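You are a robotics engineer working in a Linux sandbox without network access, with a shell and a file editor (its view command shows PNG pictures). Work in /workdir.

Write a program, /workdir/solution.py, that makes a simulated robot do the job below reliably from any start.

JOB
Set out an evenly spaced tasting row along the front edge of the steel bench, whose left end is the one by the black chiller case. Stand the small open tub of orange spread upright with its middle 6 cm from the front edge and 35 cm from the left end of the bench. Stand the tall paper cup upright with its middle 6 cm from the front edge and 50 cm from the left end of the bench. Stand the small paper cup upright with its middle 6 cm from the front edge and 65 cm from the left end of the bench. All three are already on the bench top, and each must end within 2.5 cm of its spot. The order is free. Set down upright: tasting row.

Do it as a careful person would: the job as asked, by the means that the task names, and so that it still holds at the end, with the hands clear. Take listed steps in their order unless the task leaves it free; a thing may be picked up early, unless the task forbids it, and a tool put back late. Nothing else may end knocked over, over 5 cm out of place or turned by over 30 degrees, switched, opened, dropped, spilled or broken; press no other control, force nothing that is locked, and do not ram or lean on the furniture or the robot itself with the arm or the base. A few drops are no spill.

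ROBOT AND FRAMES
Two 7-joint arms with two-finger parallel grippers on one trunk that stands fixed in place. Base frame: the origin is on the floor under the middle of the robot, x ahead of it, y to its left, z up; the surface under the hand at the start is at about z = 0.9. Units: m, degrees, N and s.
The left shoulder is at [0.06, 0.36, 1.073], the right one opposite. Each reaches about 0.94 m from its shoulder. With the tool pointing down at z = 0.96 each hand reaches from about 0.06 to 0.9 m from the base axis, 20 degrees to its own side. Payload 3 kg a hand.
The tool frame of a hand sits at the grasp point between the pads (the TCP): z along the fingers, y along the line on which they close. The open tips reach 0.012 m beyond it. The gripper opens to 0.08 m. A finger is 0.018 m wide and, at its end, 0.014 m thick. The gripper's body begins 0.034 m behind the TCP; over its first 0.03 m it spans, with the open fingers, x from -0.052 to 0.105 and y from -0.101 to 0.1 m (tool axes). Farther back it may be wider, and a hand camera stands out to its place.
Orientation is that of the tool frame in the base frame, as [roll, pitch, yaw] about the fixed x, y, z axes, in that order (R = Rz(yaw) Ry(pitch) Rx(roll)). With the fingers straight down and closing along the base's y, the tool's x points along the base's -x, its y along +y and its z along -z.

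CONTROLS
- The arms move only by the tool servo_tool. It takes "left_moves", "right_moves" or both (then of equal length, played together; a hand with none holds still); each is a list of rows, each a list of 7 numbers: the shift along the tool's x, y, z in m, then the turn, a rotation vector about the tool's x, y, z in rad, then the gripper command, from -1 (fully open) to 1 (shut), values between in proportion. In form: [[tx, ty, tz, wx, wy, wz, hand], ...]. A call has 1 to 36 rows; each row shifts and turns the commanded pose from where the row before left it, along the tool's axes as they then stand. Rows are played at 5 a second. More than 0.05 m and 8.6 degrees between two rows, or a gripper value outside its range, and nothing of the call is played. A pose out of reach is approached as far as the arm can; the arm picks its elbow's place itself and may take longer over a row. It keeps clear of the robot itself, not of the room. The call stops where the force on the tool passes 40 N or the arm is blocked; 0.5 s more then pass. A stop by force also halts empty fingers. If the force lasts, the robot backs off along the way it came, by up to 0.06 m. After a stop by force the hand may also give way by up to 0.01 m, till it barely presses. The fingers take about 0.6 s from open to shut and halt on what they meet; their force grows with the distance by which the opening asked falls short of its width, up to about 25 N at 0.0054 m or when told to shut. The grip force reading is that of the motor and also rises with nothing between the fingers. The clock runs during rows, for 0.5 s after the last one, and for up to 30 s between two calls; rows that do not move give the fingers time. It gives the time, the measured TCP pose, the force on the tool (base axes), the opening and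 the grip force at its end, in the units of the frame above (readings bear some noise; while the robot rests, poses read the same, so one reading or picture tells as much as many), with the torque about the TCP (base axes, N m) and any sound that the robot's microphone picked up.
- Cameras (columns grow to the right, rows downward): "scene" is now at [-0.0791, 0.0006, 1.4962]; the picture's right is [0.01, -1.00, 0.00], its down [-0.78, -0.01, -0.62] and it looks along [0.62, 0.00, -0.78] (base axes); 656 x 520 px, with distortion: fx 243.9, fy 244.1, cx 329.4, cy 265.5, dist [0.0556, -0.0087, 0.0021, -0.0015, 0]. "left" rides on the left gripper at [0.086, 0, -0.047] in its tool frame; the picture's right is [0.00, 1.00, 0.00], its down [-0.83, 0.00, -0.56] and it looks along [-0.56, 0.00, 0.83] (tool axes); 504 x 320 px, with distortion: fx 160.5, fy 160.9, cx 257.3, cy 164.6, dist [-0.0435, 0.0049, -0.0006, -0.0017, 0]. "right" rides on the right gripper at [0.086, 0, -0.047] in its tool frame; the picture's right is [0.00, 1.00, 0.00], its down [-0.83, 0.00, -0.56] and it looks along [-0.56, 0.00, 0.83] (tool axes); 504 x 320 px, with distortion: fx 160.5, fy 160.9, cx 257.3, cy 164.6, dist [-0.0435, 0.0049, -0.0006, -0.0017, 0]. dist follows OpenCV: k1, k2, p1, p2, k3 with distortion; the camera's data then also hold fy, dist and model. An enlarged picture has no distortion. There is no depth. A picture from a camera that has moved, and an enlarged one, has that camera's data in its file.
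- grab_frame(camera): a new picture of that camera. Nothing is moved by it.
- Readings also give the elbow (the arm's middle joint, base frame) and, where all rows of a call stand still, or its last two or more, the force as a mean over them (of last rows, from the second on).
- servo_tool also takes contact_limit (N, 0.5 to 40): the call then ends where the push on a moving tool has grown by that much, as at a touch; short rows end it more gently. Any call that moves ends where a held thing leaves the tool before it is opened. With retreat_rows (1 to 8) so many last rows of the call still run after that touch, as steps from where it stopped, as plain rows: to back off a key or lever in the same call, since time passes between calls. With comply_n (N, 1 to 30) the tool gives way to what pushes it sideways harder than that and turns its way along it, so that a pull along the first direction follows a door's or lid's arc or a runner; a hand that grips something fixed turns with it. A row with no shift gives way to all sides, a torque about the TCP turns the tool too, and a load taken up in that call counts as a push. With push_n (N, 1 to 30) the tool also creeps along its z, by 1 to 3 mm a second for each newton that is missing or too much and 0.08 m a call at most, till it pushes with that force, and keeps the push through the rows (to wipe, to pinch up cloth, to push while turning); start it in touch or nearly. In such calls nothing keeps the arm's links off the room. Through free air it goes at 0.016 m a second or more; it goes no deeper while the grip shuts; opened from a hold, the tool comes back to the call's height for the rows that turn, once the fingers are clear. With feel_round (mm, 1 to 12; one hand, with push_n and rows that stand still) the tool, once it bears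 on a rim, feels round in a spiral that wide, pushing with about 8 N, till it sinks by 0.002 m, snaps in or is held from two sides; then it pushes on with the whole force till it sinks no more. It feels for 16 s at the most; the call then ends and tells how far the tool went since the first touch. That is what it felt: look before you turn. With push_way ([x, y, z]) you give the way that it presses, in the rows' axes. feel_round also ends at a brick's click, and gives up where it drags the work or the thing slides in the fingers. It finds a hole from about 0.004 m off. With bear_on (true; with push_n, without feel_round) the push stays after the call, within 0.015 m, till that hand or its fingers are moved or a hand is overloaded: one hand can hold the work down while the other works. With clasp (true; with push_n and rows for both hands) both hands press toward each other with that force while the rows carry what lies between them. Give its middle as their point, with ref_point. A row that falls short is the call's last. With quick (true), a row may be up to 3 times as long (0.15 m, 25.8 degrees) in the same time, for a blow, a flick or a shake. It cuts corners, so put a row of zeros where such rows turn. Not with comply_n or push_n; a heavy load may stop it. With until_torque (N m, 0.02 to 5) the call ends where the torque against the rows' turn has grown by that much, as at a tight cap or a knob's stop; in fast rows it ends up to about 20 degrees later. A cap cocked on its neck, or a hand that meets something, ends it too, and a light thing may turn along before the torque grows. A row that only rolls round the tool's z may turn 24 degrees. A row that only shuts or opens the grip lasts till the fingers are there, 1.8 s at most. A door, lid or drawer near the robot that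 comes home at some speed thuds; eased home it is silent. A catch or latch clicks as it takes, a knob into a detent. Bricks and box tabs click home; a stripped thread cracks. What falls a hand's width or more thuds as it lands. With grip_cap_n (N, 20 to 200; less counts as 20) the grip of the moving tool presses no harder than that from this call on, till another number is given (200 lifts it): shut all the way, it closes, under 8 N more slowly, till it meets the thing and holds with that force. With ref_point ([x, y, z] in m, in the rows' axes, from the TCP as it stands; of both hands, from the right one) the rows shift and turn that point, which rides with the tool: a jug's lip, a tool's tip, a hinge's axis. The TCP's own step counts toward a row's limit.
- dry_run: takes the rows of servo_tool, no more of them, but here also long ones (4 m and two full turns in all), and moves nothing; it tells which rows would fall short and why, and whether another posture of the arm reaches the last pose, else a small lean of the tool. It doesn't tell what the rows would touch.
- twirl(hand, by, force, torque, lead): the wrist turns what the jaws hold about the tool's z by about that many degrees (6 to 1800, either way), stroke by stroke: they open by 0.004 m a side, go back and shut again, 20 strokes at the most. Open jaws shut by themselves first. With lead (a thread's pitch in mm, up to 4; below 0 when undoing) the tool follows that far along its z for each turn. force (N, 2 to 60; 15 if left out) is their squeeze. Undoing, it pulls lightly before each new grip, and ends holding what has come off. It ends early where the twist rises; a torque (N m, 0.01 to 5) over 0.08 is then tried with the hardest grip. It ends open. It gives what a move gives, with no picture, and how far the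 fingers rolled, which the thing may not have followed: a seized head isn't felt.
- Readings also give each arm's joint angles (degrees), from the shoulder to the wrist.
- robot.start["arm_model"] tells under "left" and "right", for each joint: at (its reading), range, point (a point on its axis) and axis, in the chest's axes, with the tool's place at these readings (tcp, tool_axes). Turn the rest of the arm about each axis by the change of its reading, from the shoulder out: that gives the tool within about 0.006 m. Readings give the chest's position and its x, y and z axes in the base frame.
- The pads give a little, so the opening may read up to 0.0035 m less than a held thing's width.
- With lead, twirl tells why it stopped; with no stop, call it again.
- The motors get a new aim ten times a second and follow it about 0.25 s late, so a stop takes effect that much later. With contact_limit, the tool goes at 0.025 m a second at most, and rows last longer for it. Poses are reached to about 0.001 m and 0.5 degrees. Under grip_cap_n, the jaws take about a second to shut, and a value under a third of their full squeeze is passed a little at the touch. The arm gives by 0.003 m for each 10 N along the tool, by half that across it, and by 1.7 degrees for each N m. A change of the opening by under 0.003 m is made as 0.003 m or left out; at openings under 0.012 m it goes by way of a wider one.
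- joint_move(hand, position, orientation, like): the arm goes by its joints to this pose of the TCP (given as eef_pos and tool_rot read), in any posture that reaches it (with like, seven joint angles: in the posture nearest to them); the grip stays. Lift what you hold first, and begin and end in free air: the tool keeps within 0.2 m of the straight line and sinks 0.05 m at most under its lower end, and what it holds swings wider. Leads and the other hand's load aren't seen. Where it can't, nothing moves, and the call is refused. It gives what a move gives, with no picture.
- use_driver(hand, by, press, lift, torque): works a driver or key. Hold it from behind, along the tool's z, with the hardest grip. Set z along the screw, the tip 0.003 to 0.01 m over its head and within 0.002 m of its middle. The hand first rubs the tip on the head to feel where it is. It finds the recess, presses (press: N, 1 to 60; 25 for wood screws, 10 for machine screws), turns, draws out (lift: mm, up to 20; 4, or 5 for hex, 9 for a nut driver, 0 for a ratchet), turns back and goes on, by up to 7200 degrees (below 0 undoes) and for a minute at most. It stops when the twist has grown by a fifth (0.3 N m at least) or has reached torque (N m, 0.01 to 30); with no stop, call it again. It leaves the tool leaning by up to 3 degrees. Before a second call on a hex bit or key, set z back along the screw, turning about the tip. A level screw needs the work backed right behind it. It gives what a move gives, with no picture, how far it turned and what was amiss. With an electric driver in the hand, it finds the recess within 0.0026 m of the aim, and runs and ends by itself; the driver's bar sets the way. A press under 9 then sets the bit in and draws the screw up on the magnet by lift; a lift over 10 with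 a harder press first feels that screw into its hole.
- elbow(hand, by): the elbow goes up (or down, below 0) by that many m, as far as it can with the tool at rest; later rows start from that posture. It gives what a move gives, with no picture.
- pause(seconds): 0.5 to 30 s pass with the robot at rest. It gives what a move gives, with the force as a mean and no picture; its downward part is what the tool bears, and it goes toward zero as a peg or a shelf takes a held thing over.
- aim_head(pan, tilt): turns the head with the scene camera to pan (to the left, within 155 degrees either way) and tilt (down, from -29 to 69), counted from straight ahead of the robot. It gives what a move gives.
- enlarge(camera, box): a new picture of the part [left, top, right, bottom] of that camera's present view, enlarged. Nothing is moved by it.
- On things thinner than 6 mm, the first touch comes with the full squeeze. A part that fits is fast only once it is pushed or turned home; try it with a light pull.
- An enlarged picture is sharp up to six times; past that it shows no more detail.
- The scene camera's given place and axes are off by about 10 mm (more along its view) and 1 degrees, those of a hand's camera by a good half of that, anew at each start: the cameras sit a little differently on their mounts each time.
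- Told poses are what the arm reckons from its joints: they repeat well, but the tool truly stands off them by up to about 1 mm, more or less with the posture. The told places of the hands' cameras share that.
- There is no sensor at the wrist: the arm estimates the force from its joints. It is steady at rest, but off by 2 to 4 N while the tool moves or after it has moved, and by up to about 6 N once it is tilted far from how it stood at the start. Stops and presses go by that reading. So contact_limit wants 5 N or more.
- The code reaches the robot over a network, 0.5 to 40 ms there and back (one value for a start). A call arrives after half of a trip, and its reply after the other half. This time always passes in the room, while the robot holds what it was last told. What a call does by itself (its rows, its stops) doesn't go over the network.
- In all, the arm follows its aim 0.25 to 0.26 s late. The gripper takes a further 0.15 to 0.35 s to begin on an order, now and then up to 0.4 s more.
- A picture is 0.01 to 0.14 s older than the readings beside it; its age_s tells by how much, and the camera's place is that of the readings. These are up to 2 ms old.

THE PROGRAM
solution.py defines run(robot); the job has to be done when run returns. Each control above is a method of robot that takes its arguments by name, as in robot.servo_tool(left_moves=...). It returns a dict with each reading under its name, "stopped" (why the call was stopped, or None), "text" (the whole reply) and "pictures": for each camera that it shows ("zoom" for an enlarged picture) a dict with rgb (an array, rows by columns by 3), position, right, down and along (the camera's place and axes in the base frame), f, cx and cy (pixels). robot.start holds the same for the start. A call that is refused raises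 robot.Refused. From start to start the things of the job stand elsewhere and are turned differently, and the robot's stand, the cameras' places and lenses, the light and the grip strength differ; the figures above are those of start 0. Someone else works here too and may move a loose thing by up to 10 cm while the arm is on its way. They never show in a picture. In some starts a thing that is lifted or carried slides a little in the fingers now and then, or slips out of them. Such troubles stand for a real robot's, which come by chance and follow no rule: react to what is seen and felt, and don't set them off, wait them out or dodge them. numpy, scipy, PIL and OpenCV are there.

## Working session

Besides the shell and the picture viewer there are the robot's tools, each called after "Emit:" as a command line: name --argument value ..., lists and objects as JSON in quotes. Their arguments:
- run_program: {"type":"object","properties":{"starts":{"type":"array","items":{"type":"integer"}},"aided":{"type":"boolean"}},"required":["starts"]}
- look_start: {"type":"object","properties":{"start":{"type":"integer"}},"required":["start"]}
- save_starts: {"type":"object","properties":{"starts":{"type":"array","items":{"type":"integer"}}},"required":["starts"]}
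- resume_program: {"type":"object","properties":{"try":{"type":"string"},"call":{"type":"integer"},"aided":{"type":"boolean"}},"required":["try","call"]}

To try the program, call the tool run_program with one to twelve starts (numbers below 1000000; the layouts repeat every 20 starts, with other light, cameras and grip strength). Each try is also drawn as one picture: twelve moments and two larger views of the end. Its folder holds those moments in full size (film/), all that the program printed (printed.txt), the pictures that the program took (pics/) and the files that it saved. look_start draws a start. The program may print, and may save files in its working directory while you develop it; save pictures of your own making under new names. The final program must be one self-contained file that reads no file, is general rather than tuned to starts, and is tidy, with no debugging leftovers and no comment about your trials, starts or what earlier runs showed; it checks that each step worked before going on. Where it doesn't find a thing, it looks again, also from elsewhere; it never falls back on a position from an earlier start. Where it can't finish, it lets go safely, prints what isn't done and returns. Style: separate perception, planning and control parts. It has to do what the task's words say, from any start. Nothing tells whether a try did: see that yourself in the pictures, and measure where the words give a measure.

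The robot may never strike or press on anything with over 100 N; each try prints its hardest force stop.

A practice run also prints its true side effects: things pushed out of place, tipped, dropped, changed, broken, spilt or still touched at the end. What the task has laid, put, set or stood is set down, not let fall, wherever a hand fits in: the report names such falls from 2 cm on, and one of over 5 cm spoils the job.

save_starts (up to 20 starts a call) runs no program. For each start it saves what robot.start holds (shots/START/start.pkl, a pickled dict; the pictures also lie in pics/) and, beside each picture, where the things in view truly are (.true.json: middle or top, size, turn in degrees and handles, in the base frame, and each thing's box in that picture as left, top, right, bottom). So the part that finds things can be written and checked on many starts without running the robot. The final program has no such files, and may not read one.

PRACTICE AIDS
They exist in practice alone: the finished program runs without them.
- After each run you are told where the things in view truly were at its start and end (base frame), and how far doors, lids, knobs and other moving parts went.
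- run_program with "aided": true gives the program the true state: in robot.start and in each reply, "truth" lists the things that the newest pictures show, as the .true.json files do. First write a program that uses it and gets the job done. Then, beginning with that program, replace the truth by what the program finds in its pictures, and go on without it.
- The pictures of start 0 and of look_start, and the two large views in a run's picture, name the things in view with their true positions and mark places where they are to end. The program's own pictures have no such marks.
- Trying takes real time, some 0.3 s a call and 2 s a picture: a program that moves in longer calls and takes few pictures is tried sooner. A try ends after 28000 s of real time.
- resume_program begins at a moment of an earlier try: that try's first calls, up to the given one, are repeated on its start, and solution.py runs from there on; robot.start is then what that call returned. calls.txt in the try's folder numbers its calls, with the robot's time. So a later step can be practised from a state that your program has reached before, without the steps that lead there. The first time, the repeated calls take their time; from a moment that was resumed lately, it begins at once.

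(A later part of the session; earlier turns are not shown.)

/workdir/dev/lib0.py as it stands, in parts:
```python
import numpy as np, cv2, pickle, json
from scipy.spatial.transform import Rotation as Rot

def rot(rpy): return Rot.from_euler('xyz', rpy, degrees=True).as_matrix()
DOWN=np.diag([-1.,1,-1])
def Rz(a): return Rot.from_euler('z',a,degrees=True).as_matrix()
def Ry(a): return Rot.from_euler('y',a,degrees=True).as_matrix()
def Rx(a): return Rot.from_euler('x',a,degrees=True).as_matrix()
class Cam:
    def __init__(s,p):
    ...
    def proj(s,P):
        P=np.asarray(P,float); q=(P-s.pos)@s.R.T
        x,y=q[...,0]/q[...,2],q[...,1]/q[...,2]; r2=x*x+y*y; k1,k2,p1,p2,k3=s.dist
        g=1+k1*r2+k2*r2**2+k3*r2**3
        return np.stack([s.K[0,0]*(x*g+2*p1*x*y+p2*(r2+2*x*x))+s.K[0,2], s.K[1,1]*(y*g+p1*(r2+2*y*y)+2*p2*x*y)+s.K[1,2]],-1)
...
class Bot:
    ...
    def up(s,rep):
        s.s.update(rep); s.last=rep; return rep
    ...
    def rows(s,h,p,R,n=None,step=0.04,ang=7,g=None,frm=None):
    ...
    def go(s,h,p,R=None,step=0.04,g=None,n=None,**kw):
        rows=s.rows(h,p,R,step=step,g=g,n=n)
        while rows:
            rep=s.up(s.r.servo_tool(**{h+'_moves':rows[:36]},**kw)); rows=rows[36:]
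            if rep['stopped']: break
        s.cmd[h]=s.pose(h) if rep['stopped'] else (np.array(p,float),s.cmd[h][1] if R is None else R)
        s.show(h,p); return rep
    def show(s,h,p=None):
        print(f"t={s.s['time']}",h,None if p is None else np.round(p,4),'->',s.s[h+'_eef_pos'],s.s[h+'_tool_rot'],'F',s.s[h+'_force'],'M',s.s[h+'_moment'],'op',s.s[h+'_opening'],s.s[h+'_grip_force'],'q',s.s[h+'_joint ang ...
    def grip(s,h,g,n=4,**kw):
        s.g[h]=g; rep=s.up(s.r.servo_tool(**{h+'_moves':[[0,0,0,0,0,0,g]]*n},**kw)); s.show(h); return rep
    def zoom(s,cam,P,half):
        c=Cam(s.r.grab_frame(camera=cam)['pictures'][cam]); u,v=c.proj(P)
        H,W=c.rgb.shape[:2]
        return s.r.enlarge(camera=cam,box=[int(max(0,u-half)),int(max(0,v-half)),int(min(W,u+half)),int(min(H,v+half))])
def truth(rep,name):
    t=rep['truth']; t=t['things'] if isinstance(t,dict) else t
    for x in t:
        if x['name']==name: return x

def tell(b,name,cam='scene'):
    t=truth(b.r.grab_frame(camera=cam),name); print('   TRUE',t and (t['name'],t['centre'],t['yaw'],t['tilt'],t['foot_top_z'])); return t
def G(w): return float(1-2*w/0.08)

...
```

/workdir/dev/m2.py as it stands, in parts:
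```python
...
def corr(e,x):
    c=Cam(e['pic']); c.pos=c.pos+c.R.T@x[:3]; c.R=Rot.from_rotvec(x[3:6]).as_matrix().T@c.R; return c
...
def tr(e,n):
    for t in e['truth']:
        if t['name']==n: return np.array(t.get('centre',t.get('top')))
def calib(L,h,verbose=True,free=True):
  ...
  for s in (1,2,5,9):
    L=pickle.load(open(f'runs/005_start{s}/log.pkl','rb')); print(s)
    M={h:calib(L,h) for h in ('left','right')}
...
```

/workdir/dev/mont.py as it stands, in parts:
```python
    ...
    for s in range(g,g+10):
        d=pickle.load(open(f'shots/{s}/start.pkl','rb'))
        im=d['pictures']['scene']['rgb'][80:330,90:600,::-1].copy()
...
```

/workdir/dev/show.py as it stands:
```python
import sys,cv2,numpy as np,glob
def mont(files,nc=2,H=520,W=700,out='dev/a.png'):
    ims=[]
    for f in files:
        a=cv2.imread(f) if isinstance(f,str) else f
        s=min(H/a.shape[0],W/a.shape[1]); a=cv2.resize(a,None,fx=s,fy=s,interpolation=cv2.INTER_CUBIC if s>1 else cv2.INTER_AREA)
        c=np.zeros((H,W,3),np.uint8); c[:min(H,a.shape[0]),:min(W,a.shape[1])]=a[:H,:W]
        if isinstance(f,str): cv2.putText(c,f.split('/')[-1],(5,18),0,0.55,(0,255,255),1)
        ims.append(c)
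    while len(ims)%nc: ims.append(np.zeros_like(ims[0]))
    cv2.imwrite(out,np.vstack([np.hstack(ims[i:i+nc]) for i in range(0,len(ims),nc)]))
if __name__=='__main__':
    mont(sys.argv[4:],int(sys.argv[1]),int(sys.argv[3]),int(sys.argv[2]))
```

View /workdir/dev/a.png

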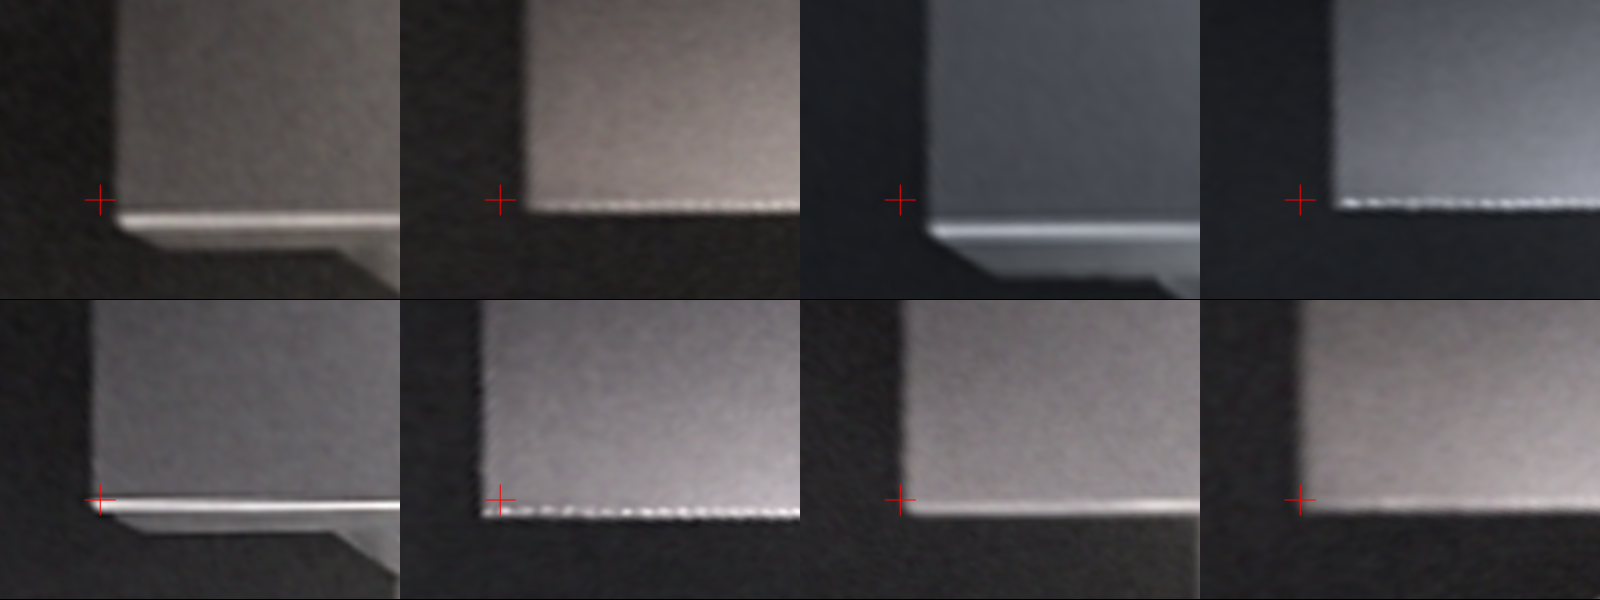

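```bash
cd /workdir; python3 - <<'E'
s=open('dev/lib0.py').read()
s=s.replace("import numpy as np, cv2, pickle, json\n","import numpy as np, cv2, pickle, json\n_out=[]\ndef print(*a):\n    if __name__=='lib0':\n        import builtins; return builtins.print(*a)\n    with open('out.txt','a') as f: f.write(' '.join(map(str,a))+'\\n')\n__all__=['np','cv2','pickle','json','Rot','rot','DOWN','Rz','Ry','Rx','Cam']\n")
open('dev/lib0.py','w').write(s)
E
cat > dev/e4.py <<'E'
def run(robot):
    b=Bot(robot); T='pimento spread tub'; h='left'
    tub=np.array(truth(robot.start,T)['centre']); RL=Rz(-90)@DOWN
    b.go(h,[0.5,0.2,1.0],RL,g=1.); b.go(h,[0.5,0.2,0.92],RL)
    b.go(h,[0.5,0.2,0.905],RL,step=0.001,contact_limit=5)
    b.go(h,[0.5,0.2,1.0],RL,g=G(0.03))
    for depth,lean,cap in [(0.007,0,25),(0.0055,0,25),(0.004,0,25),(0.006,-5,25),(0.006,5,25),(0.006,0,20)]:
        print('=== ',depth,lean,cap)
        c=tell(b,T,h)['centre']; p=np.array([c[0]-0.0485,c[1],0.941-depth+0.0125]); R=Ry(-lean)@RL
        b.go(h,p+[0,0,0.03],R); b.go(h,p,R,step=0.005); b.grip(h,1.,n=7,grip_cap_n=cap); tell(b,T,h)
        R2=Ry(-7)@R; pin=p-[0,0,0.009]; p2=pin+Ry(-7)@(p-pin)
        b.go(h,p2+[0,0,0.02],R2,n=8); tell(b,T,h)
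        if depth==0.007: b.zoom(h,p2+[0.03,0,0.01],110)
        b.go(h,p2+[-0.05,0,0.02],R2,step=0.012); b.go(h,p2+[0,0,0.02],R2,step=0.012); tell(b,T,h)
        b.go(h,p2+[0,0,-0.001],R2,step=0.002,contact_limit=5); tell(b,T,h)
        b.grip(h,G(0.03)); b.go(h,p2+[0,0,0.05],R2,step=0.02)
    c=tell(b,T,h)['centre']
    b.go(h,[c[0]-0.02,c[1],0.97],RL,g=1.); b.go(h,[c[0]-0.02,c[1],0.952],RL)
    for z in (0.948,0.946,0.944,0.942):
        b.go(h,[c[0]-0.02,c[1],z],RL,step=0.001,contact_limit=5); b.zoom(h,[c[0]-0.02,c[1],0.935],30)
    b.go(h,[c[0]-0.02,c[1],0.925],RL,step=0.001,contact_limit=5)
    b.go(h,[c[0]-0.02,c[1],1.05],RL)
E
cat dev/lib0.py dev/e4.py > solution.py
```

```text
(no output)
```

Emit:
run_program --starts '[0]' --aided true

```text
start 0: the program ran to its end; ended at 120 s after 107 calls; force stops 0; side effects: none; picture: runs/006_start0/film.png
truly, at the start (base frame, m): pimento spread tub middle [0.632, 0.199, 0.921], turned -1.0 degrees; packing bench top [0.825, -0.43, 0.9], turned -90.0 degrees; paper cup middle [0.569, -0.171, 0.956], turned 175.0 degrees; used tasting cup middle [0.62, -0.288, 0.935], turned -64.0 degrees; microwave power dial middle [0.84, 0.117, 1.094], turned to 180.0 degrees (shut 0.0, open 180.0); tub lid middle [0.745, 0.015, 1.03], turned -80.0 degrees; microwave timer dial middle [0.84, 0.117, 0.997], turned to 0.0 degrees (shut 0.0, open 300.0); minestrone tub middle [0.745, 0.015, 0.966], turned -80.0 degrees; tub lid middle [0.745, -0.28, 0.904], turned -90.0 degrees; microwave door middle [0.868, 0.346, 1.041], turned to 0.0 degrees (shut 0.0, open 100.0); thermometer key middle [0.73, -0.43, 0.919], slid to -0.0 (shut 0.0, open 0.002); tub lid middle [0.745, -0.14, 0.904], turned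 -90.0 degrees; shop scale tare button middle [0.876, -0.21, 0.964], slid to -0.0 (shut 0.0, open 0.002); print key middle [0.849, -0.385, 0.954], slid to -0.0 (shut 0.0, open 0.002); probe thermometer middle [0.73, -0.52, 0.909], turned -90.0 degrees; dip lid middle [0.72, 0.4, 0.905], turned -90.0 degrees
truly, at the end (base frame, m): pimento spread tub middle [0.513, 0.186, 0.921], turned -11.0 degrees; packing bench top [0.825, -0.43, 0.9], turned -90.0 degrees; paper cup middle [0.569, -0.171, 0.956], turned 175.0 degrees; used tasting cup middle [0.62, -0.288, 0.935], turned -64.0 degrees; tub lid middle [0.745, 0.015, 1.03], turned -80.0 degrees; minestrone tub middle [0.745, 0.015, 0.966], turned -80.0 degrees; tub lid middle [0.745, -0.28, 0.904], turned -90.0 degrees; thermometer key middle [0.73, -0.43, 0.919], slid to -0.0 (shut 0.0, open 0.002); dip lid middle [0.72, 0.4, 0.905], turned -90.0 degrees; tub lid middle [0.745, -0.14, 0.904], turned -90.0 degrees; shop scale tare button middle [0.876, -0.21, 0.964], slid to -0.0 (shut 0.0, open 0.002); print key middle [0.849, -0.385, 0.954], slid to -0.0 (shut 0.0, open 0.002); microwave power dial middle [0.84, 0.117, 1.094], turned to 180.0 degrees (shut 0.0, open 180.0); microwave timer dial middle [0.84, 0.117, 0.997], turned to 0.0 degrees (shut 0.0, open 300.0); probe thermometer middle [0.73, -0.52, 0.909], turned -90.0 degrees; feed key middle [0.849, -0.455, 0.954], slid to -0.0 (shut 0.0, open 0.002)
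truly, parts that move: microwave power dial turns from 0 (shut) to 180 (open) degrees: 180 at the start, 180 to 180 on the way, 180 at the end; microwave timer dial turns from 0 (shut) to 300 (open) degrees: 0 at the start, 0 to 0 on the way, 0 at the end; microwave door turns from 0 (shut) to 100 (open) degrees: 0 at the start, 0 to 0 on the way, 0 at the end; thermometer key slides from 0 (shut) to 2 (open) mm: -0 at the start, -0 to -0 on the way, -0 at the end; shop scale tare button slides from 0 (shut) to 2 (open) mm: -0 at the start, -0 to -0 on the way, -0 at the end; print key slides from 0 (shut) to 2 (open) mm: -0 at the start, -0 to -0 on the way, -0 at the end; feed key slides from 0 (shut) to 2 (open) mm: -0 at the start, -0 to -0 on the way, -0 at the end; printer switch turns from -24 (shut) to 24 (open) degrees: -24 at the start, -24 to -24 on the way, -24 at the end
```

```bash
cd /workdir; R=runs/006_start0; sed -E "s/q \[[^]]*\]//; s/M \[[^]]*\]//; s/\('pimento spread tub',//; s/stopped in row ([0-9]+) \(left hand\): (.{22}).*/\1 \2/; s/left //; s/\[(-?1[67][0-9.]+|180.0), [^]]*\]//" $R/out.txt | awk '/TRUE|===|STOP|None/ || NR>100' | cut -c1-170; python3 dev/show.py 3 500 320 $R/pics/*zoom.png
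```

```text
t=7.0 [0.5   0.2   0.905] -> [0.5001, 0.2003, 0.9124] [-180.0, 0.2, 90.2] F [0.6, 1.7, 0.6]  op 0.0 19.2  STOP 11 the force on the tool 
===  0.007 0 25
   TRUE  [0.632, 0.199, 0.921], -1.0, 0, [0.9, 0.941])
t=13.6 None -> [0.5849, 0.1981, 0.9514]  F [1.9, 0.9, 9.7]  op 0.0 19.9   
   TRUE  [0.546, 0.189, 0.921], 0.0, 0, [0.9, 0.941])
   TRUE  [0.546, 0.189, 0.921], 0.0, 0, [0.9, 0.941])
   TRUE  [0.546, 0.189, 0.921], 0.0, 0, [0.9, 0.941])
t=21.5 [0.5824 0.199  0.9454] -> [0.5831, 0.1988, 0.9532]  F [1.8, 1.9, 2.1]  op 0.0 19.5  STOP 9 the force on the tool 
   TRUE  [0.546, 0.189, 0.921], 0.0, 0, [0.9, 0.941])
t=23.3 None -> [0.5831, 0.1988, 0.9532]  F [1.6, 2.0, 1.5]  op 0.0299 0.0   
===  0.0055 0 25
   TRUE  [0.546, 0.189, 0.921], 0.0, 0, [0.9, 0.941])
t=29.9 None -> [0.4976, 0.1891, 0.9476]  F [0.9, 1.3, 1.7]  op 0.0049 25.1   
   TRUE  [0.545, 0.189, 0.921], 0.0, 0, [0.9, 0.941])
   TRUE  [0.545, 0.189, 0.94], 0.0, 1, [0.918, 0.961])
   TRUE  [0.545, 0.189, 0.939], 0.0, 1, [0.917, 0.961])
t=38.4 [0.4964 0.189  0.9469] -> [0.4965, 0.1891, 0.948]  F [1.1, 2.2, -0.9]  op 0.0043 25.0  STOP 11 the force on the tool 
   TRUE  [0.545, 0.189, 0.921], 0.0, 0, [0.9, 0.942])
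t=40.0 None -> [0.4965, 0.1891, 0.948]  F [1.1, 2.0, 0.8]  op 0.0304 0.1   
===  0.004 0 25
   TRUE  [0.545, 0.189, 0.921], 0.0, 0, [0.9, 0.941])
t=46.7 None -> [0.4967, 0.1885, 0.9487]  F [1.8, 2.0, -1.0]  op 0.0046 24.7   
   TRUE  [0.544, 0.188, 0.921], -1.0, 0, [0.9, 0.941])
   TRUE  [0.543, 0.189, 0.939], 0.0, 2, [0.916, 0.961])
t=51.9 [0.4954 0.189  0.9694] -> [0.4957, 0.189, 0.969]  F [-1.1, -0.6, -1.1]  op 0.0 17.7  STOP 5 the held thing left th
   TRUE  [0.529, 0.19, 0.921], -2.0, 0, [0.9, 0.941])
t=54.4 [0.4954 0.189  0.9484] -> [0.495, 0.1886, 0.9552]  F [1.3, 1.2, -0.3]  op 0.0 17.7  STOP 9 the force on the tool 
   TRUE  [0.528, 0.19, 0.921], -2.0, 0, [0.9, 0.941])
t=56.2 None -> [0.4952, 0.1885, 0.9556]  F [3.1, 1.1, 1.0]  op 0.0296 0.0   
===  0.006 -5 25
   TRUE  [0.512, 0.188, 0.921], -6.0, 0, [0.9, 0.941])
t=62.9 None -> [0.4639, 0.1886, 0.9475]  F [-0.4, 2.4, 2.3]  op 0.0049 25.4   
   TRUE  [0.51, 0.188, 0.921], -6.0, 0, [0.9, 0.941])
   TRUE  [0.508, 0.188, 0.935], -6.0, 6, [0.909, 0.961])
   TRUE  [0.508, 0.188, 0.935], -6.0, 6, [0.909, 0.962])
t=70.6 [0.4624 0.188  0.9464] -> [0.4633, 0.1885, 0.9535]  F [0.9, 1.0, 0.9]  op 0.0 19.8  STOP 9 the held thing left th
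   TRUE  [0.513, 0.189, 0.921], -8.0, 0, [0.9, 0.941])
t=72.4 None -> [0.4633, 0.1885, 0.9535]  F [0.7, 1.1, 0.3]  op 0.0299 0.0   
===  0.006 5 25
   TRUE  [0.514, 0.189, 0.921], -8.0, 0, [0.9, 0.941])
t=78.8 None -> [0.4649, 0.1889, 0.9472]  F [-0.1, 0.2, 2.8]  op 0.0035 25.1   
   TRUE  [0.513, 0.189, 0.921], -8.0, 0, [0.9, 0.941])
   TRUE  [0.514, 0.189, 0.944], -8.0, 4, [0.919, 0.969])
   TRUE  [0.514, 0.189, 0.944], -8.0, 4, [0.919, 0.969])
   TRUE  [0.514, 0.188, 0.924], -8.0, 4, [0.899, 0.948])
t=88.7 None -> [0.4642, 0.1891, 0.9461]  F [1.6, 1.6, 1.9]  op 0.0296 0.1   
===  0.006 0 20
   TRUE  [0.514, 0.187, 0.921], -9.0, 0, [0.9, 0.941])
t=95.5 None -> [0.465, 0.1872, 0.9469]  F [0.9, 3.3, 1.7]  op 0.0035 25.4   
   TRUE  [0.512, 0.187, 0.921], -10.0, 0, [0.9, 0.942])
   TRUE  [0.512, 0.186, 0.94], -11.0, 2, [0.917, 0.963])
   TRUE  [0.512, 0.187, 0.94], -11.0, 2, [0.917, 0.962])
   TRUE  [0.513, 0.186, 0.921], -11.0, 0, [0.9, 0.942])
t=105.5 None -> [0.4646, 0.187, 0.9457]  F [-0.3, 1.1, 0.6]  op 0.0302 0.0   
   TRUE  [0.513, 0.186, 0.921], -11.0, 0, [0.9, 0.941])
t=114.2 [0.493 0.186 0.942] -> [0.4935, 0.1863, 0.941]  F [1.1, 2.9, -0.1]  op 0.0 3.2   
t=118.2 [0.493 0.186 0.925] -> [0.4926, 0.1864, 0.9236]  F [0.2, 2.0, 0.2]  op 0.0 3.8   
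t=119.7 [0.493 0.186 1.05 ] -> [0.4928, 0.1868, 1.0493]  F [2.2, 1.4, -0.5]  op 0.0 3.9   
```

View /workdir/dev/a.png

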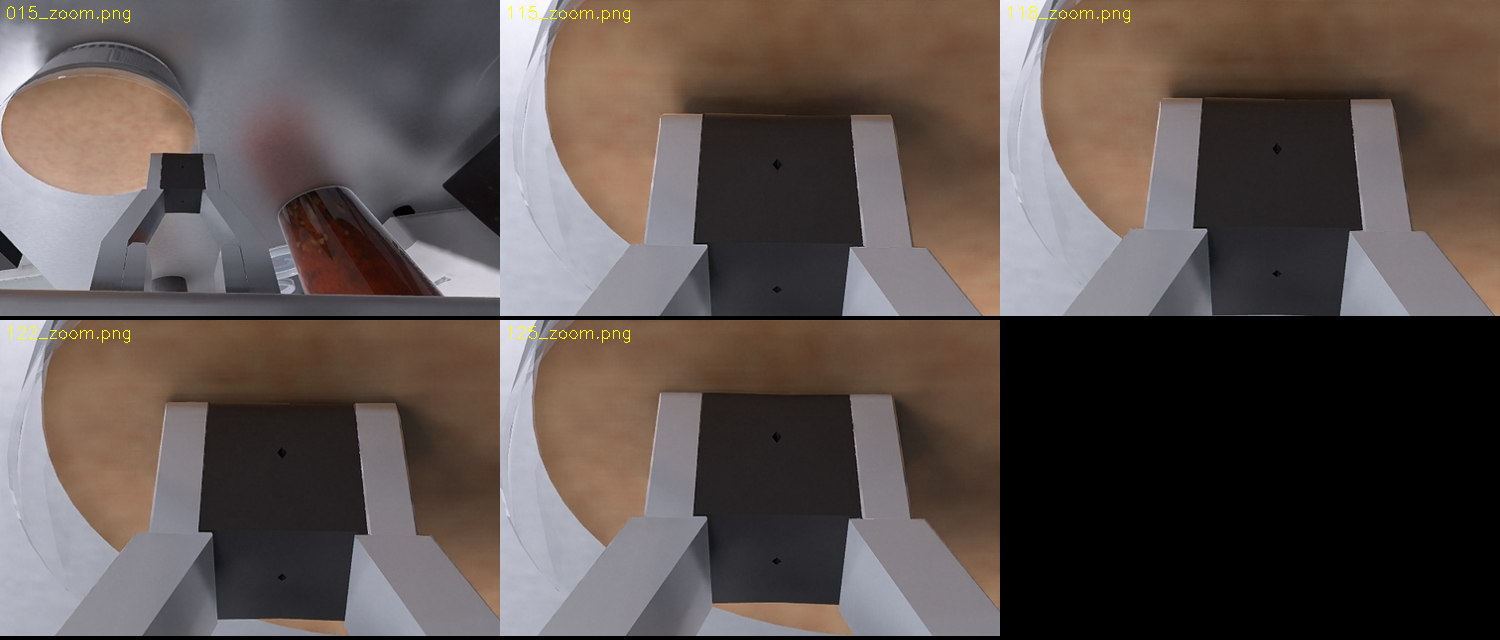

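```bash
cd /workdir; R=runs/006_start0; sed -E "s/q \[[^]]*\]//; s/M \[[^]]*\]//; s/\('pimento spread tub',//" $R/out.txt | sed -n 3,11p | cut -c1-170; sed -n 1,14p $R/calls.txt; sed -n 5,9p runs/004_start0/calls.txt; grep -B3 -A4 "MOVED pim" runs/005_start5/printed.txt | head -12| cut -c1-110
```

```text
t=7.0 left [0.5   0.2   0.905] -> [0.5001, 0.2003, 0.9124] [-180.0, 0.2, 90.2] F [0.6, 1.7, 0.6]  op 0.0 19.2  STOP stopped in row 11 (left hand): the force on the tool c
t=8.1 left [0.5 0.2 1. ] -> [0.4997, 0.1998, 1.0002] [179.9, -0.2, 89.6] F [0.6, 1.5, 0.7]  op 0.0299 0.0   
===  0.007 0 25
   TRUE  [0.632, 0.199, 0.921], -1.0, 0, [0.9, 0.941])
t=9.3 left [0.5835 0.199  0.9765] -> [0.5834, 0.1985, 0.9767] [-180.0, -0.3, 89.6] F [0.6, 0.4, 1.4]  op 0.0299 0.0   
t=11.3 left [0.5835 0.199  0.9465] -> [0.5843, 0.1984, 0.9517] [179.3, -0.2, 89.7] F [-0.9, 1.7, 9.9]  op 0.0296 0.0   
t=13.6 left None -> [0.5849, 0.1981, 0.9514] [179.3, -0.1, 89.7] F [1.9, 0.9, 9.7]  op 0.0 19.9   
   TRUE  [0.546, 0.189, 0.921], 0.0, 0, [0.9, 0.941])
t=15.8 left [0.5824 0.199  0.9664] -> [0.5825, 0.1983, 0.9666] [173.0, -0.2, 89.8] F [0.3, 0.9, -1.4]  op 0.0 19.1   
1 3.2 s servo_tool
2 4.1 s servo_tool
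3 7.0 s servo_tool
4 8.1 s servo_tool
5 8.2 s grab_frame
6 9.3 s servo_tool
7 11.3 s servo_tool
8 13.6 s servo_tool
9 13.7 s grab_frame
10 15.8 s servo_tool
11 15.8 s grab_frame
12 15.9 s grab_frame
13 15.9 s enlarge
14 17.5 s servo_tool
5 8.7 s servo_tool
6 9.7 s servo_tool
7 11.2 s servo_tool
8 11.3 s grab_frame
9 11.3 s enlarge
t=44.5 right [ 0.4  -0.27  1.24] -> [0.3998, -0.2703, 1.2395] [179.8, 0.2, 179.8] F [1.2, 0.9, -0.8] M [-0.03,
t=47.6 left [0.6615 0.114  1.06  ] -> [0.6613, 0.114, 1.0604] [-179.8, 0.1, 89.8] F [-0.4, 1.2, -0.2] M [-0.04
t=48.8 left [0.6715 0.114  0.9715] -> [0.671, 0.1139, 0.9722] [-179.9, 0.2, 90.1] F [-0.6, 1.5, -1.1] M [-0.18
   MOVED pimento spread tub [0.72  0.114 0.921] [0.674 0.153 0.921] tilt 0 t 48.8
t=49.9 left [0.6615 0.114  1.06  ] -> [0.6614, 0.1139, 1.0597] [-179.9, 0.2, 90.1] F [1.0, 1.0, -0.2] M [-0.04
t=50.8 left [0.6155 0.153  1.06  ] -> [0.6154, 0.1529, 1.0606] [180.0, 0.2, 90.1] F [0.5, 0.4, -0.4] M [0.07, 
   MOVED pimento spread tub [0.674 0.153 0.921] [0.659 0.166 0.921] tilt 0 t 50.8
t=51.5 left [0.6005 0.166  1.06  ] -> [0.6009, 0.1659, 1.0602] [180.0, 0.2, 90.0] F [-1.1, 0.5, -0.3] M [0.02,
t=52.7 left [0.6105 0.166  0.9715] -> [0.6104, 0.1659, 0.9721] [-179.9, 0.1, 90.1] F [-1.7, 0.2, 0.0] M [-0.04
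t=54.4 left [0.6105 0.166  0.9465] -> [0.6102, 0.1659, 0.9461] [-179.9, 0.1, 90.1] F [-0.8, 0.2, -0.6] M [0.09
t=56.3 left None -> [0.6102, 0.1658, 0.9469] [179.6, 0.2, 90.0] F [-0.7, -0.3, 0.9] M [0.12, -0.45, -0.03] op 
--
```

```bash
cd /workdir; cat > dev/m3.py <<'E'
import sys;sys.path.insert(0,'dev')
from m2 import *
import show
ims=[]
for s in (1,9):
    L=pickle.load(open(f'runs/005_start{s}/log.pkl','rb'))
    M=calib(L,'right',False)
    for tag,n,H,r0,r1 in (('hover '+A,A,0.112,0.029,0.043),('hover '+B,B,0.07,0.0215,0.031)):
        e=[e for e in L if e['tag']==tag][0]; c=corr(e,M); p=tr(e,n)
        az=np.arctan2(*(c.pos-p)[1::-1]); Z,Aa=np.meshgrid(np.linspace(1.1,-0.1,360)*H,az+np.linspace(-1.2,1.2,150),indexing='ij'); r=r0+(r1-r0)*Z/H
        uv=c.proj(np.stack([p[0]+r*np.cos(Aa),p[1]+r*np.sin(Aa),0.9+Z],-1)).astype(np.float32)
        im=cv2.remap(c.rgb,uv[...,0],uv[...,1],cv2.INTER_CUBIC)[...,::-1].copy()
        for k in range(11): cv2.putText(im,f'-{k/10}',(0,int(360*(1.1-k/10)/1.2)+4),0,0.35,(0,255,0),1)
        ims.append(im)
show.mont(ims,4,360,150,'dev/b.png')
# colours
for s in range(20):
    d=pickle.load(open(f'shots/{s}/start.pkl','rb')); out=[]
    for cam,n,z in (('left',T,0.932),('right',A,0.9+0.112*0.68),('left','minestrone tub',0.97),('left','dip lid',0.905)):
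        c=Cam(d['pictures'][cam]); t=[t for t in json.load(open(f'shots/{s}/pics/000_{cam}.true.json'))['things'] if t['name']==n]
        if not t: continue
        p=np.array(t[0]['centre']); p[2]=z; v=(c.pos-p)*[1,1,0]; v/=np.linalg.norm(v)
        p=p+v*{T:0,A:0.039}.get(n,0.05); u=np.round(c.proj(p)).astype(int)
        if not(1<u[0]<503 and 1<u[1]<319): continue
        im=c.rgb.astype(np.float32); g=np.median((im/(im.mean(2,keepdims=True)+1)).reshape(-1,3),0); g/=g.mean()
        px=(im[u[1]-1:u[1]+2,u[0]-1:u[0]+2].mean((0,1))/g/255).astype(np.float32)
        h=cv2.cvtColor(px[None,None],cv2.COLOR_RGB2HSV)[0,0]; out.append(f'{n[:5]} {h[0]:4.0f} {h[1]:.2f} {h[2]:.2f}')
    print(s,g.round(2),' | '.join(out))
E
python3 dev/m3.py
```

```text
0 [0.97 0.98 1.05] pimen   30 0.46 0.76 | paper   35 0.08 0.60 | mines   11 0.66 0.41 | dip l   13 0.72 0.44
1 [1.06 0.99 0.95] pimen   29 0.48 0.78 | paper   31 0.53 0.42 | mines   12 0.80 0.38 | dip l   13 0.58 0.34
2 [0.96 0.99 1.05] pimen   30 0.47 0.76 | paper   31 0.51 0.50 | mines   12 0.71 0.38 | dip l   12 0.60 0.60
3 [1.   0.99 1.02] pimen   28 0.46 0.74 | paper   30 0.42 0.39 | mines   11 0.76 0.24 | dip l   13 0.74 0.52
4 [0.99 0.99 1.02] pimen   29 0.48 0.79 | paper   28 0.42 0.17 | mines   13 0.68 0.37 | dip l   12 0.46 0.64
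5 [1.02 0.98 1.  ] pimen   29 0.48 0.80 | paper   27 0.41 0.20 | mines   12 0.70 0.41 | dip l   13 0.80 0.47
6 [1.02 0.99 0.99] pimen   29 0.43 0.78 | paper   32 0.42 0.42 | mines    9 0.38 0.31 | dip l   15 0.47 0.70
7 [0.92 1.01 1.07] pimen   29 0.47 0.84 | paper   28 0.08 0.52 | mines   11 0.71 0.35 | dip l   12 0.55 0.64
8 [1.04 0.98 0.98] pimen   29 0.45 0.81 | paper   29 0.39 0.21 | mines   14 0.77 0.42 | dip l   14 0.79 0.66
9 [1.03 0.98 0.99] pimen   30 0.44 0.82 | paper   31 0.48 0.48 | mines   10 0.48 0.33
10 [1.03 0.98 0.99] pimen   29 0.47 0.70 | paper   30 0.47 0.44 | mines   12 0.71 0.24 | dip l   15 0.20 0.53
11 [0.99 0.99 1.01] pimen   29 0.50 0.70 | paper   31 0.35 0.49 | mines    9 0.40 0.37
12 [0.97 0.99 1.04] pimen   29 0.46 0.74 | paper   28 0.24 0.12 | mines   12 0.64 0.36 | dip l   12 0.51 0.63
13 [0.97 1.   1.03] pimen   30 0.49 0.79 | paper   30 0.45 0.39 | mines  260 0.02 0.22 | dip l   13 0.48 0.76
14 [0.97 0.99 1.03] pimen   29 0.47 0.83 | paper   31 0.53 0.42 | dip l   11 0.41 0.67
15 [1.01 0.99 1.  ] pimen   29 0.48 0.74 | paper   30 0.39 0.51 | mines   13 0.81 0.32 | dip l   11 0.42 0.36
16 [1.   0.99 1.01] pimen   29 0.49 0.70 | paper   31 0.37 0.27 | mines   12 0.69 0.39 | dip l   12 0.52 0.54
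17 [1.   1.01 1.  ] pimen   29 0.49 0.59 | paper   28 0.40 0.24 | mines   12 0.76 0.34
18 [1.   0.98 1.02] pimen   28 0.39 0.83 | paper   32 0.23 0.41 | mines    8 0.35 0.34
19 [0.95 1.   1.05] pimen   29 0.45 0.68 | paper   20 0.22 0.19 | dip l   14 0.31 0.64
```

View /workdir/dev/b.png

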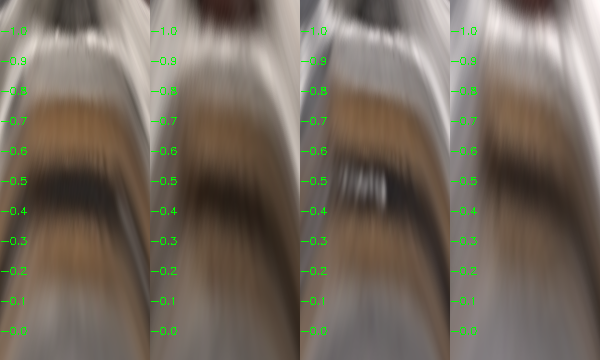

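```bash
cd /workdir; cat > dev/e5.py <<'E'
def run(robot):
    b=Bot(robot); h='right'; R=Ry(-10)@Rz(90)@DOWN
    b.go(h,[0.38,-0.33,1.1],R)
    for p in ([0.36,-0.33,0.962],[0.33,-0.33,0.962],[0.30,-0.36,0.962],[0.25,-0.36,0.962],[0.85,-0.2,0.962],[0.95,-0.2,0.962]):
        r=robot.dry_run(right_moves=b.rows(h,p,R,n=2)); print(p,{k:v for k,v in r.items()})
    b.go(h,[0.28,-0.36,1.1],R)
    r=b.go(h,[0.28,-0.36,0.962],R); print(r['text'].split('\n')[-1])
    r=b.go(h,[0.38,-0.33,1.2],R)
    b.go(h,[0.38,-0.33,1.5],R)
    r=b.go(h,[0.9,-0.33,1.5],R); print(r['text'].split('\n')[-1], r.keys())
    r=b.go(h,[0.5,-0.33,1.45],R)
    b.up(robot.pause(seconds=0.5)); b.show(h)
E
cat dev/lib0.py dev/e5.py > solution.py; grep -A3 "0.384 " runs/005_start9/printed.txt | grep "^t=" | head -4 | sed -E "s/F \[.*q/q/"
```

```text
t=92.0 right [ 0.384  -0.33    0.9875] -> [0.3828, -0.3313, 0.9878] [-170.1, -0.3, -89.5] q [20.3, -41.6, -18.5, 170.8, -20.4, 41.1, -70.9]  
t=93.8 right [ 0.384  -0.33    0.9625] -> [0.3835, -0.3318, 0.9621] [-170.2, -0.3, -89.6] q [19.7, -37.1, -19.3, 172.5, -21.7, 34.9, -70.3]  
t=96.0 right None -> [0.3834, -0.3318, 0.9621] [-170.2, -0.3, -89.6] q [19.7, -37.1, -19.3, 172.5, -21.7, 34.9, -70.4]  
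t=97.5 right [ 0.384  -0.33    0.9845] -> [0.3838, -0.3317, 0.9837] [-170.2, -0.3, -89.6] q [20.2, -40.8, -18.6, 171.0, -20.5, 40.1, -70.8]  
```

Emit:
run_program --starts '[2]' --aided true

```text
start 2: the program ran to its end; ended at 15 s after 14 calls; force stops 0; side effects: none; picture: runs/007_start2/film.png
truly, at the start (base frame, m): pimento spread tub middle [0.734, 0.246, 0.921], turned 86.0 degrees; packing bench top [0.925, -0.38, 0.9], turned -90.0 degrees; paper cup middle [0.663, -0.039, 0.956], turned -99.0 degrees; used tasting cup middle [0.708, -0.23, 0.935], turned 5.0 degrees; tub lid middle [0.845, 0.065, 1.03], turned -80.0 degrees; microwave power dial middle [0.94, 0.166, 1.094], turned to 180.0 degrees (shut 0.0, open 180.0); minestrone tub middle [0.845, 0.065, 0.966], turned -80.0 degrees; tub lid middle [0.845, -0.23, 0.904], turned -90.0 degrees; microwave timer dial middle [0.94, 0.166, 0.997], turned to 0.0 degrees (shut 0.0, open 300.0); thermometer key middle [0.83, -0.38, 0.919], slid to -0.0 (shut 0.0, open 0.002); dip lid middle [0.82, 0.45, 0.905], turned -90.0 degrees; microwave door middle [0.968, 0.396, 1.041], turned to 0.0 degrees (shut 0.0, open 100.0); probe thermometer middle [0.83, -0.47, 0.909], turned -90.0 degrees; tub lid middle [0.845, -0.09, 0.904], turned -90.0 degrees; print key middle [0.949, -0.335, 0.954], slid to -0.0 (shut 0.0, open 0.002); shop scale tare button middle [0.976, -0.16, 0.964], slid to -0.0 (shut 0.0, open 0.002)
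truly, at the end (base frame, m): pimento spread tub middle [0.734, 0.246, 0.921], turned 86.0 degrees; packing bench top [0.925, -0.38, 0.9], turned -90.0 degrees; paper cup middle [0.663, -0.039, 0.956], turned -99.0 degrees; used tasting cup middle [0.708, -0.23, 0.935], turned 5.0 degrees; tub lid middle [0.845, 0.065, 1.03], turned -80.0 degrees; microwave power dial middle [0.94, 0.166, 1.094], turned to 180.0 degrees (shut 0.0, open 180.0); minestrone tub middle [0.845, 0.065, 0.966], turned -80.0 degrees; microwave timer dial middle [0.94, 0.166, 0.997], turned to 0.0 degrees (shut 0.0, open 300.0); dip lid middle [0.82, 0.45, 0.905], turned -90.0 degrees; microwave door middle [0.968, 0.396, 1.041], turned to 0.0 degrees (shut 0.0, open 100.0)
truly, parts that move: microwave power dial turns from 0 (shut) to 180 (open) degrees: 180 at the start, 180 to 180 on the way, 180 at the end; microwave timer dial turns from 0 (shut) to 300 (open) degrees: 0 at the start, 0 to 0 on the way, 0 at the end; thermometer key slides from 0 (shut) to 2 (open) mm: -0 at the start, -0 to -0 on the way, -0 at the end; microwave door turns from 0 (shut) to 100 (open) degrees: 0 at the start, 0 to 0 on the way, 0 at the end; print key slides from 0 (shut) to 2 (open) mm: -0 at the start, -0 to -0 on the way, -0 at the end; shop scale tare button slides from 0 (shut) to 2 (open) mm: -0 at the start, -0 to -0 on the way, -0 at the end
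```

```bash
cd /workdir; sed -E "s/M \[[^]]*\]//" runs/007_start2/out.txt | cut -c1-900
```

```text
t=3.1 right [ 0.38 -0.33  1.1 ] -> [0.3798, -0.3298, 1.0993] [-169.9, 0.1, -89.8] F [1.0, -0.3, -1.4]  op 0.08 0.0 q [18.1, -51.3, -10.9, 159.7, -11.6, 61.6, -75.0]  
[0.36, -0.33, 0.962] {'stopped': None, 'text': 'every row is in reach', 'every row is in reach': '', 'truth': [{'name': 'pimento spread tub', 'centre': [0.734, 0.246, 0.921], 'size': [0.1, 0.1, 0.041], 'yaw': 86.0, 'tilt': 0, 'foot_top_z': [0.9, 0.941]}, {'name': 'packing bench', 'top': [0.925, -0.38, 0.9], 'size': [1.92, 0.78], 'yaw': -90.0}, {'name': 'paper cup', 'centre': [0.663, -0.039, 0.956], 'size': [0.09, 0.088, 0.112], 'yaw': -99.0, 'tilt': 0, 'foot_top_z': [0.9, 1.012]}, {'name': 'used tasting cup', 'centre': [0.708, -0.23, 0.935], 'size': [0.065, 0.063, 0.07], 'yaw': 5.0, 'tilt': 0, 'foot_top_z': [0.9, 0.97]}, {'name': 'tub lid', 'centre': [0.845, 0.065, 1.03], 'size': [0.117, 0.117, 0.009], 'yaw': -80.0, 'tilt': 0, 'foot_top_z': [1.026, 1.035]}, {'name': 'microwave power dial', 'centre': [0.94, 0.166, 1.094], 'handles': [[0.94, 0.166, 1.094]], 'moves': 'turns', 'axis': [1.0, 
[0.33, -0.33, 0.962] {'stopped': None, 'text': "right hand would fall short: row 2 (row 2: the arm would meet the robot's body; short by 0.017 m and 0.0 degrees; no clear posture reaches the last pose from here; it does with the tool turned by [0.0, -15.0, 0.0] degrees about the base axes)", 'right hand would fall short': "row 2 (row 2: the arm would meet the robot's body; short by 0.017 m and 0.0 degrees; no clear posture reaches the last pose from here; it does with the tool turned by [0.0, -15.0, 0.0] degrees about the base axes)", 'truth': [{'name': 'pimento spread tub', 'centre': [0.734, 0.246, 0.921], 'size': [0.1, 0.1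, 0.041], 'yaw': 86.0, 'tilt': 0, 'foot_top_z': [0.9, 0.941]}, {'name': 'packing bench', 'top': [0.925, -0.38, 0.9], 'size': [1.92, 0.78], 'yaw': -90.0}, {'name': 'paper cup', 'centre': [0.663, -0.039, 0.956], 'size': [0.09, 0.088, 0.112], 'yaw': -99.0, 'tilt': 0, 'fo
[0.3, -0.36, 0.962] {'stopped': None, 'text': 'right hand would fall short: row 2 (row 2: joint 2, 4 at its end (1 is at the shoulder); short by 0.04 m and 0.0 degrees; no clear posture reaches the last pose from here; it does with the tool turned by [0.0, -15.0, 0.0] degrees about the base axes)', 'right hand would fall short': 'row 2 (row 2: joint 2, 4 at its end (1 is at the shoulder); short by 0.04 m and 0.0 degrees; no clear posture reaches the last pose from here; it does with the tool turned by [0.0, -15.0, 0.0] degrees about the base axes)', 'truth': [{'name': 'pimento spread tub', 'centre': [0.734, 0.246, 0.921], 'size': [0.1, 0.1, 0.041], 'yaw': 86.0, 'tilt': 0, 'foot_top_z': [0.9, 0.941]}, {'name': 'packing bench', 'top': [0.925, -0.38, 0.9], 'size': [1.92, 0.78], 'yaw': -90.0}, {'name': 'paper cup', 'centre': [0.663, -0.039, 0.956], 'size': [0.09, 0.088, 0.112], 'yaw': -99.0,
[0.25, -0.36, 0.962] {'stopped': None, 'text': 'right hand would fall short: row 2 (row 2: joint 2, 4 at its end (1 is at the shoulder); short by 0.078 m and 0.0 degrees; no clear posture reaches the last pose from here; it does with the tool turned by [-21.0, 21.0, -4.0] degrees about the base axes)', 'right hand would fall short': 'row 2 (row 2: joint 2, 4 at its end (1 is at the shoulder); short by 0.078 m and 0.0 degrees; no clear posture reaches the last pose from here; it does with the tool turned by [-21.0, 21.0, -4.0] degrees about the base axes)', 'truth': [{'name': 'pimento spread tub', 'centre': [0.734, 0.246, 0.921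], 'size': [0.1, 0.1, 0.041], 'yaw': 86.0, 'tilt': 0, 'foot_top_z': [0.9, 0.941]}, {'name': 'packing bench', 'top': [0.925, -0.38, 0.9], 'size': [1.92, 0.78], 'yaw': -90.0}, {'name': 'paper cup', 'centre': [0.663, -0.039, 0.956], 'size': [0.09, 0.088, 0.112], 'yaw':
[0.85, -0.2, 0.962] {'stopped': None, 'text': 'every row is in reach', 'every row is in reach': '', 'truth': [{'name': 'pimento spread tub', 'centre': [0.734, 0.246, 0.921], 'size': [0.1, 0.1, 0.041], 'yaw': 86.0, 'tilt': 0, 'foot_top_z': [0.9, 0.941]}, {'name': 'packing bench', 'top': [0.925, -0.38, 0.9], 'size': [1.92, 0.78], 'yaw': -90.0}, {'name': 'paper cup', 'centre': [0.663, -0.039, 0.956], 'size': [0.09, 0.088, 0.112], 'yaw': -99.0, 'tilt': 0, 'foot_top_z': [0.9, 1.012]}, {'name': 'used tasting cup', 'centre': [0.708, -0.23, 0.935], 'size': [0.065, 0.063, 0.07], 'yaw': 5.0, 'tilt': 0, 'foot_top_z': [0.9, 0.97]}, {'name': 'tub lid', 'centre': [0.845, 0.065, 1.03], 'size': [0.117, 0.117, 0.009], 'yaw': -80.0, 'tilt': 0, 'foot_top_z': [1.026, 1.035]}, {'name': 'microwave power dial', 'centre': [0.94, 0.166, 1.094], 'handles': [[0.94, 0.166, 1.094]], 'moves': 'turns', 'axis': [1.0, 0
[0.95, -0.2, 0.962] {'stopped': None, 'text': 'right hand would fall short: row 2 (row 2: the arm is stretched; short by 0.071 m and 0.0 degrees; no clear posture reaches the last pose from here)', 'right hand would fall short': 'row 2 (row 2: the arm is stretched; short by 0.071 m and 0.0 degrees; no clear posture reaches the last pose from here)', 'truth': [{'name': 'pimento spread tub', 'centre': [0.734, 0.246, 0.921], 'size': [0.1, 0.1, 0.041], 'yaw': 86.0, 'tilt': 0, 'foot_top_z': [0.9, 0.941]}, {'name': 'packing bench', 'top': [0.925, -0.38, 0.9], 'size': [1.92, 0.78], 'yaw': -90.0}, {'name': 'paper cup', 'centre': [0.663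, -0.039, 0.956], 'size': [0.09, 0.088, 0.112], 'yaw': -99.0, 'tilt': 0, 'foot_top_z': [0.9, 1.012]}, {'name': 'used tasting cup', 'centre': [0.708, -0.23, 0.935], 'size': [0.065, 0.063, 0.07], 'yaw': 5.0, 'tilt': 0, 'foot_top_z': [0.9, 0.97]}, {'name': 'tub lid', 
t=4.4 right [ 0.28 -0.36  1.1 ] -> [0.281, -0.3599, 1.0998] [-169.7, 0.1, -90.1] F [1.1, -0.2, -2.3]  op 0.08 0.1 q [13.8, -78.4, -10.4, 169.6, -12.2, 78.6, -77.8]  
t=5.8 right [ 0.28  -0.36   0.962] -> [0.2807, -0.3596, 1.0496] [-170.0, 0.2, -90.0] F [1.0, -1.9, -1.1]  op 0.08 0.0 q [44.9, -94.4, -36.9, 173.7, -43.8, 91.7, -49.5]  
head pan, tilt: [16.6, 42.6]
t=7.7 right [ 0.38 -0.33  1.2 ] -> [0.38, -0.3291, 1.288] [-170.1, 0.1, -90.0] F [-0.6, -0.3, -1.9]  op 0.08 0.0 q [61.3, -57.7, -27.3, 127.6, -29.9, 97.8, -52.1]  
t=10.1 right [ 0.38 -0.33  1.5 ] -> [0.3799, -0.3295, 1.5759] [-169.9, 0.1, -89.9] F [0.4, -0.8, -2.7]  op 0.08 0.1 q [61.3, 2.1, -60.5, 27.3, 2.9, 141.5, -86.7]  
t=10.8 right [ 0.9  -0.33  1.5 ] -> [0.3851, -0.3297, 1.5748] [-169.8, 0.1, -90.0] F [1.0, -0.5, -1.3]  op 0.08 0.1 q [57.6, 4.0, -62.0, 26.0, 7.0, 141.7, -88.1]  
head pan, tilt: [16.6, 42.6] dict_keys(['stopped', 'text', 'time', 'left_eef_pos', 'left_tool_rot', 'left_force', 'left_moment', 'left_opening', 'left_grip_force', 'left_joint angles', 'left_elbow', 'right_eef_pos', 'right_tool_rot', 'right_force', 'right_moment', 'right_opening', 'right_grip_force', 'right_joint angles', 'right_elbow', 'right hand out of reach, approached as far as the arm can', "right joints allow a turn about the tool's z of", 'chest position', 'chest axes', 'head pan, tilt', 'truth', 'pictures'])
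t=14.0 right [ 0.5  -0.33  1.45] -> [-0.0148, -0.3297, 1.5223] [-169.6, -0.1, -90.1] F [1.3, -0.9, -3.4]  op 0.08 0.0 q [57.4, -49.2, 13.2, 71.7, 0.8, 152.5, -22.8]  
t=15.1 right None -> [-0.0143, -0.3296, 1.5227] [-169.8, 0.0, -90.0] F [0.3, -0.7, -2.6]  op 0.08 0.1 q [57.4, -49.1, 12.9, 71.7, 1.0, 152.6, -22.8]  
```

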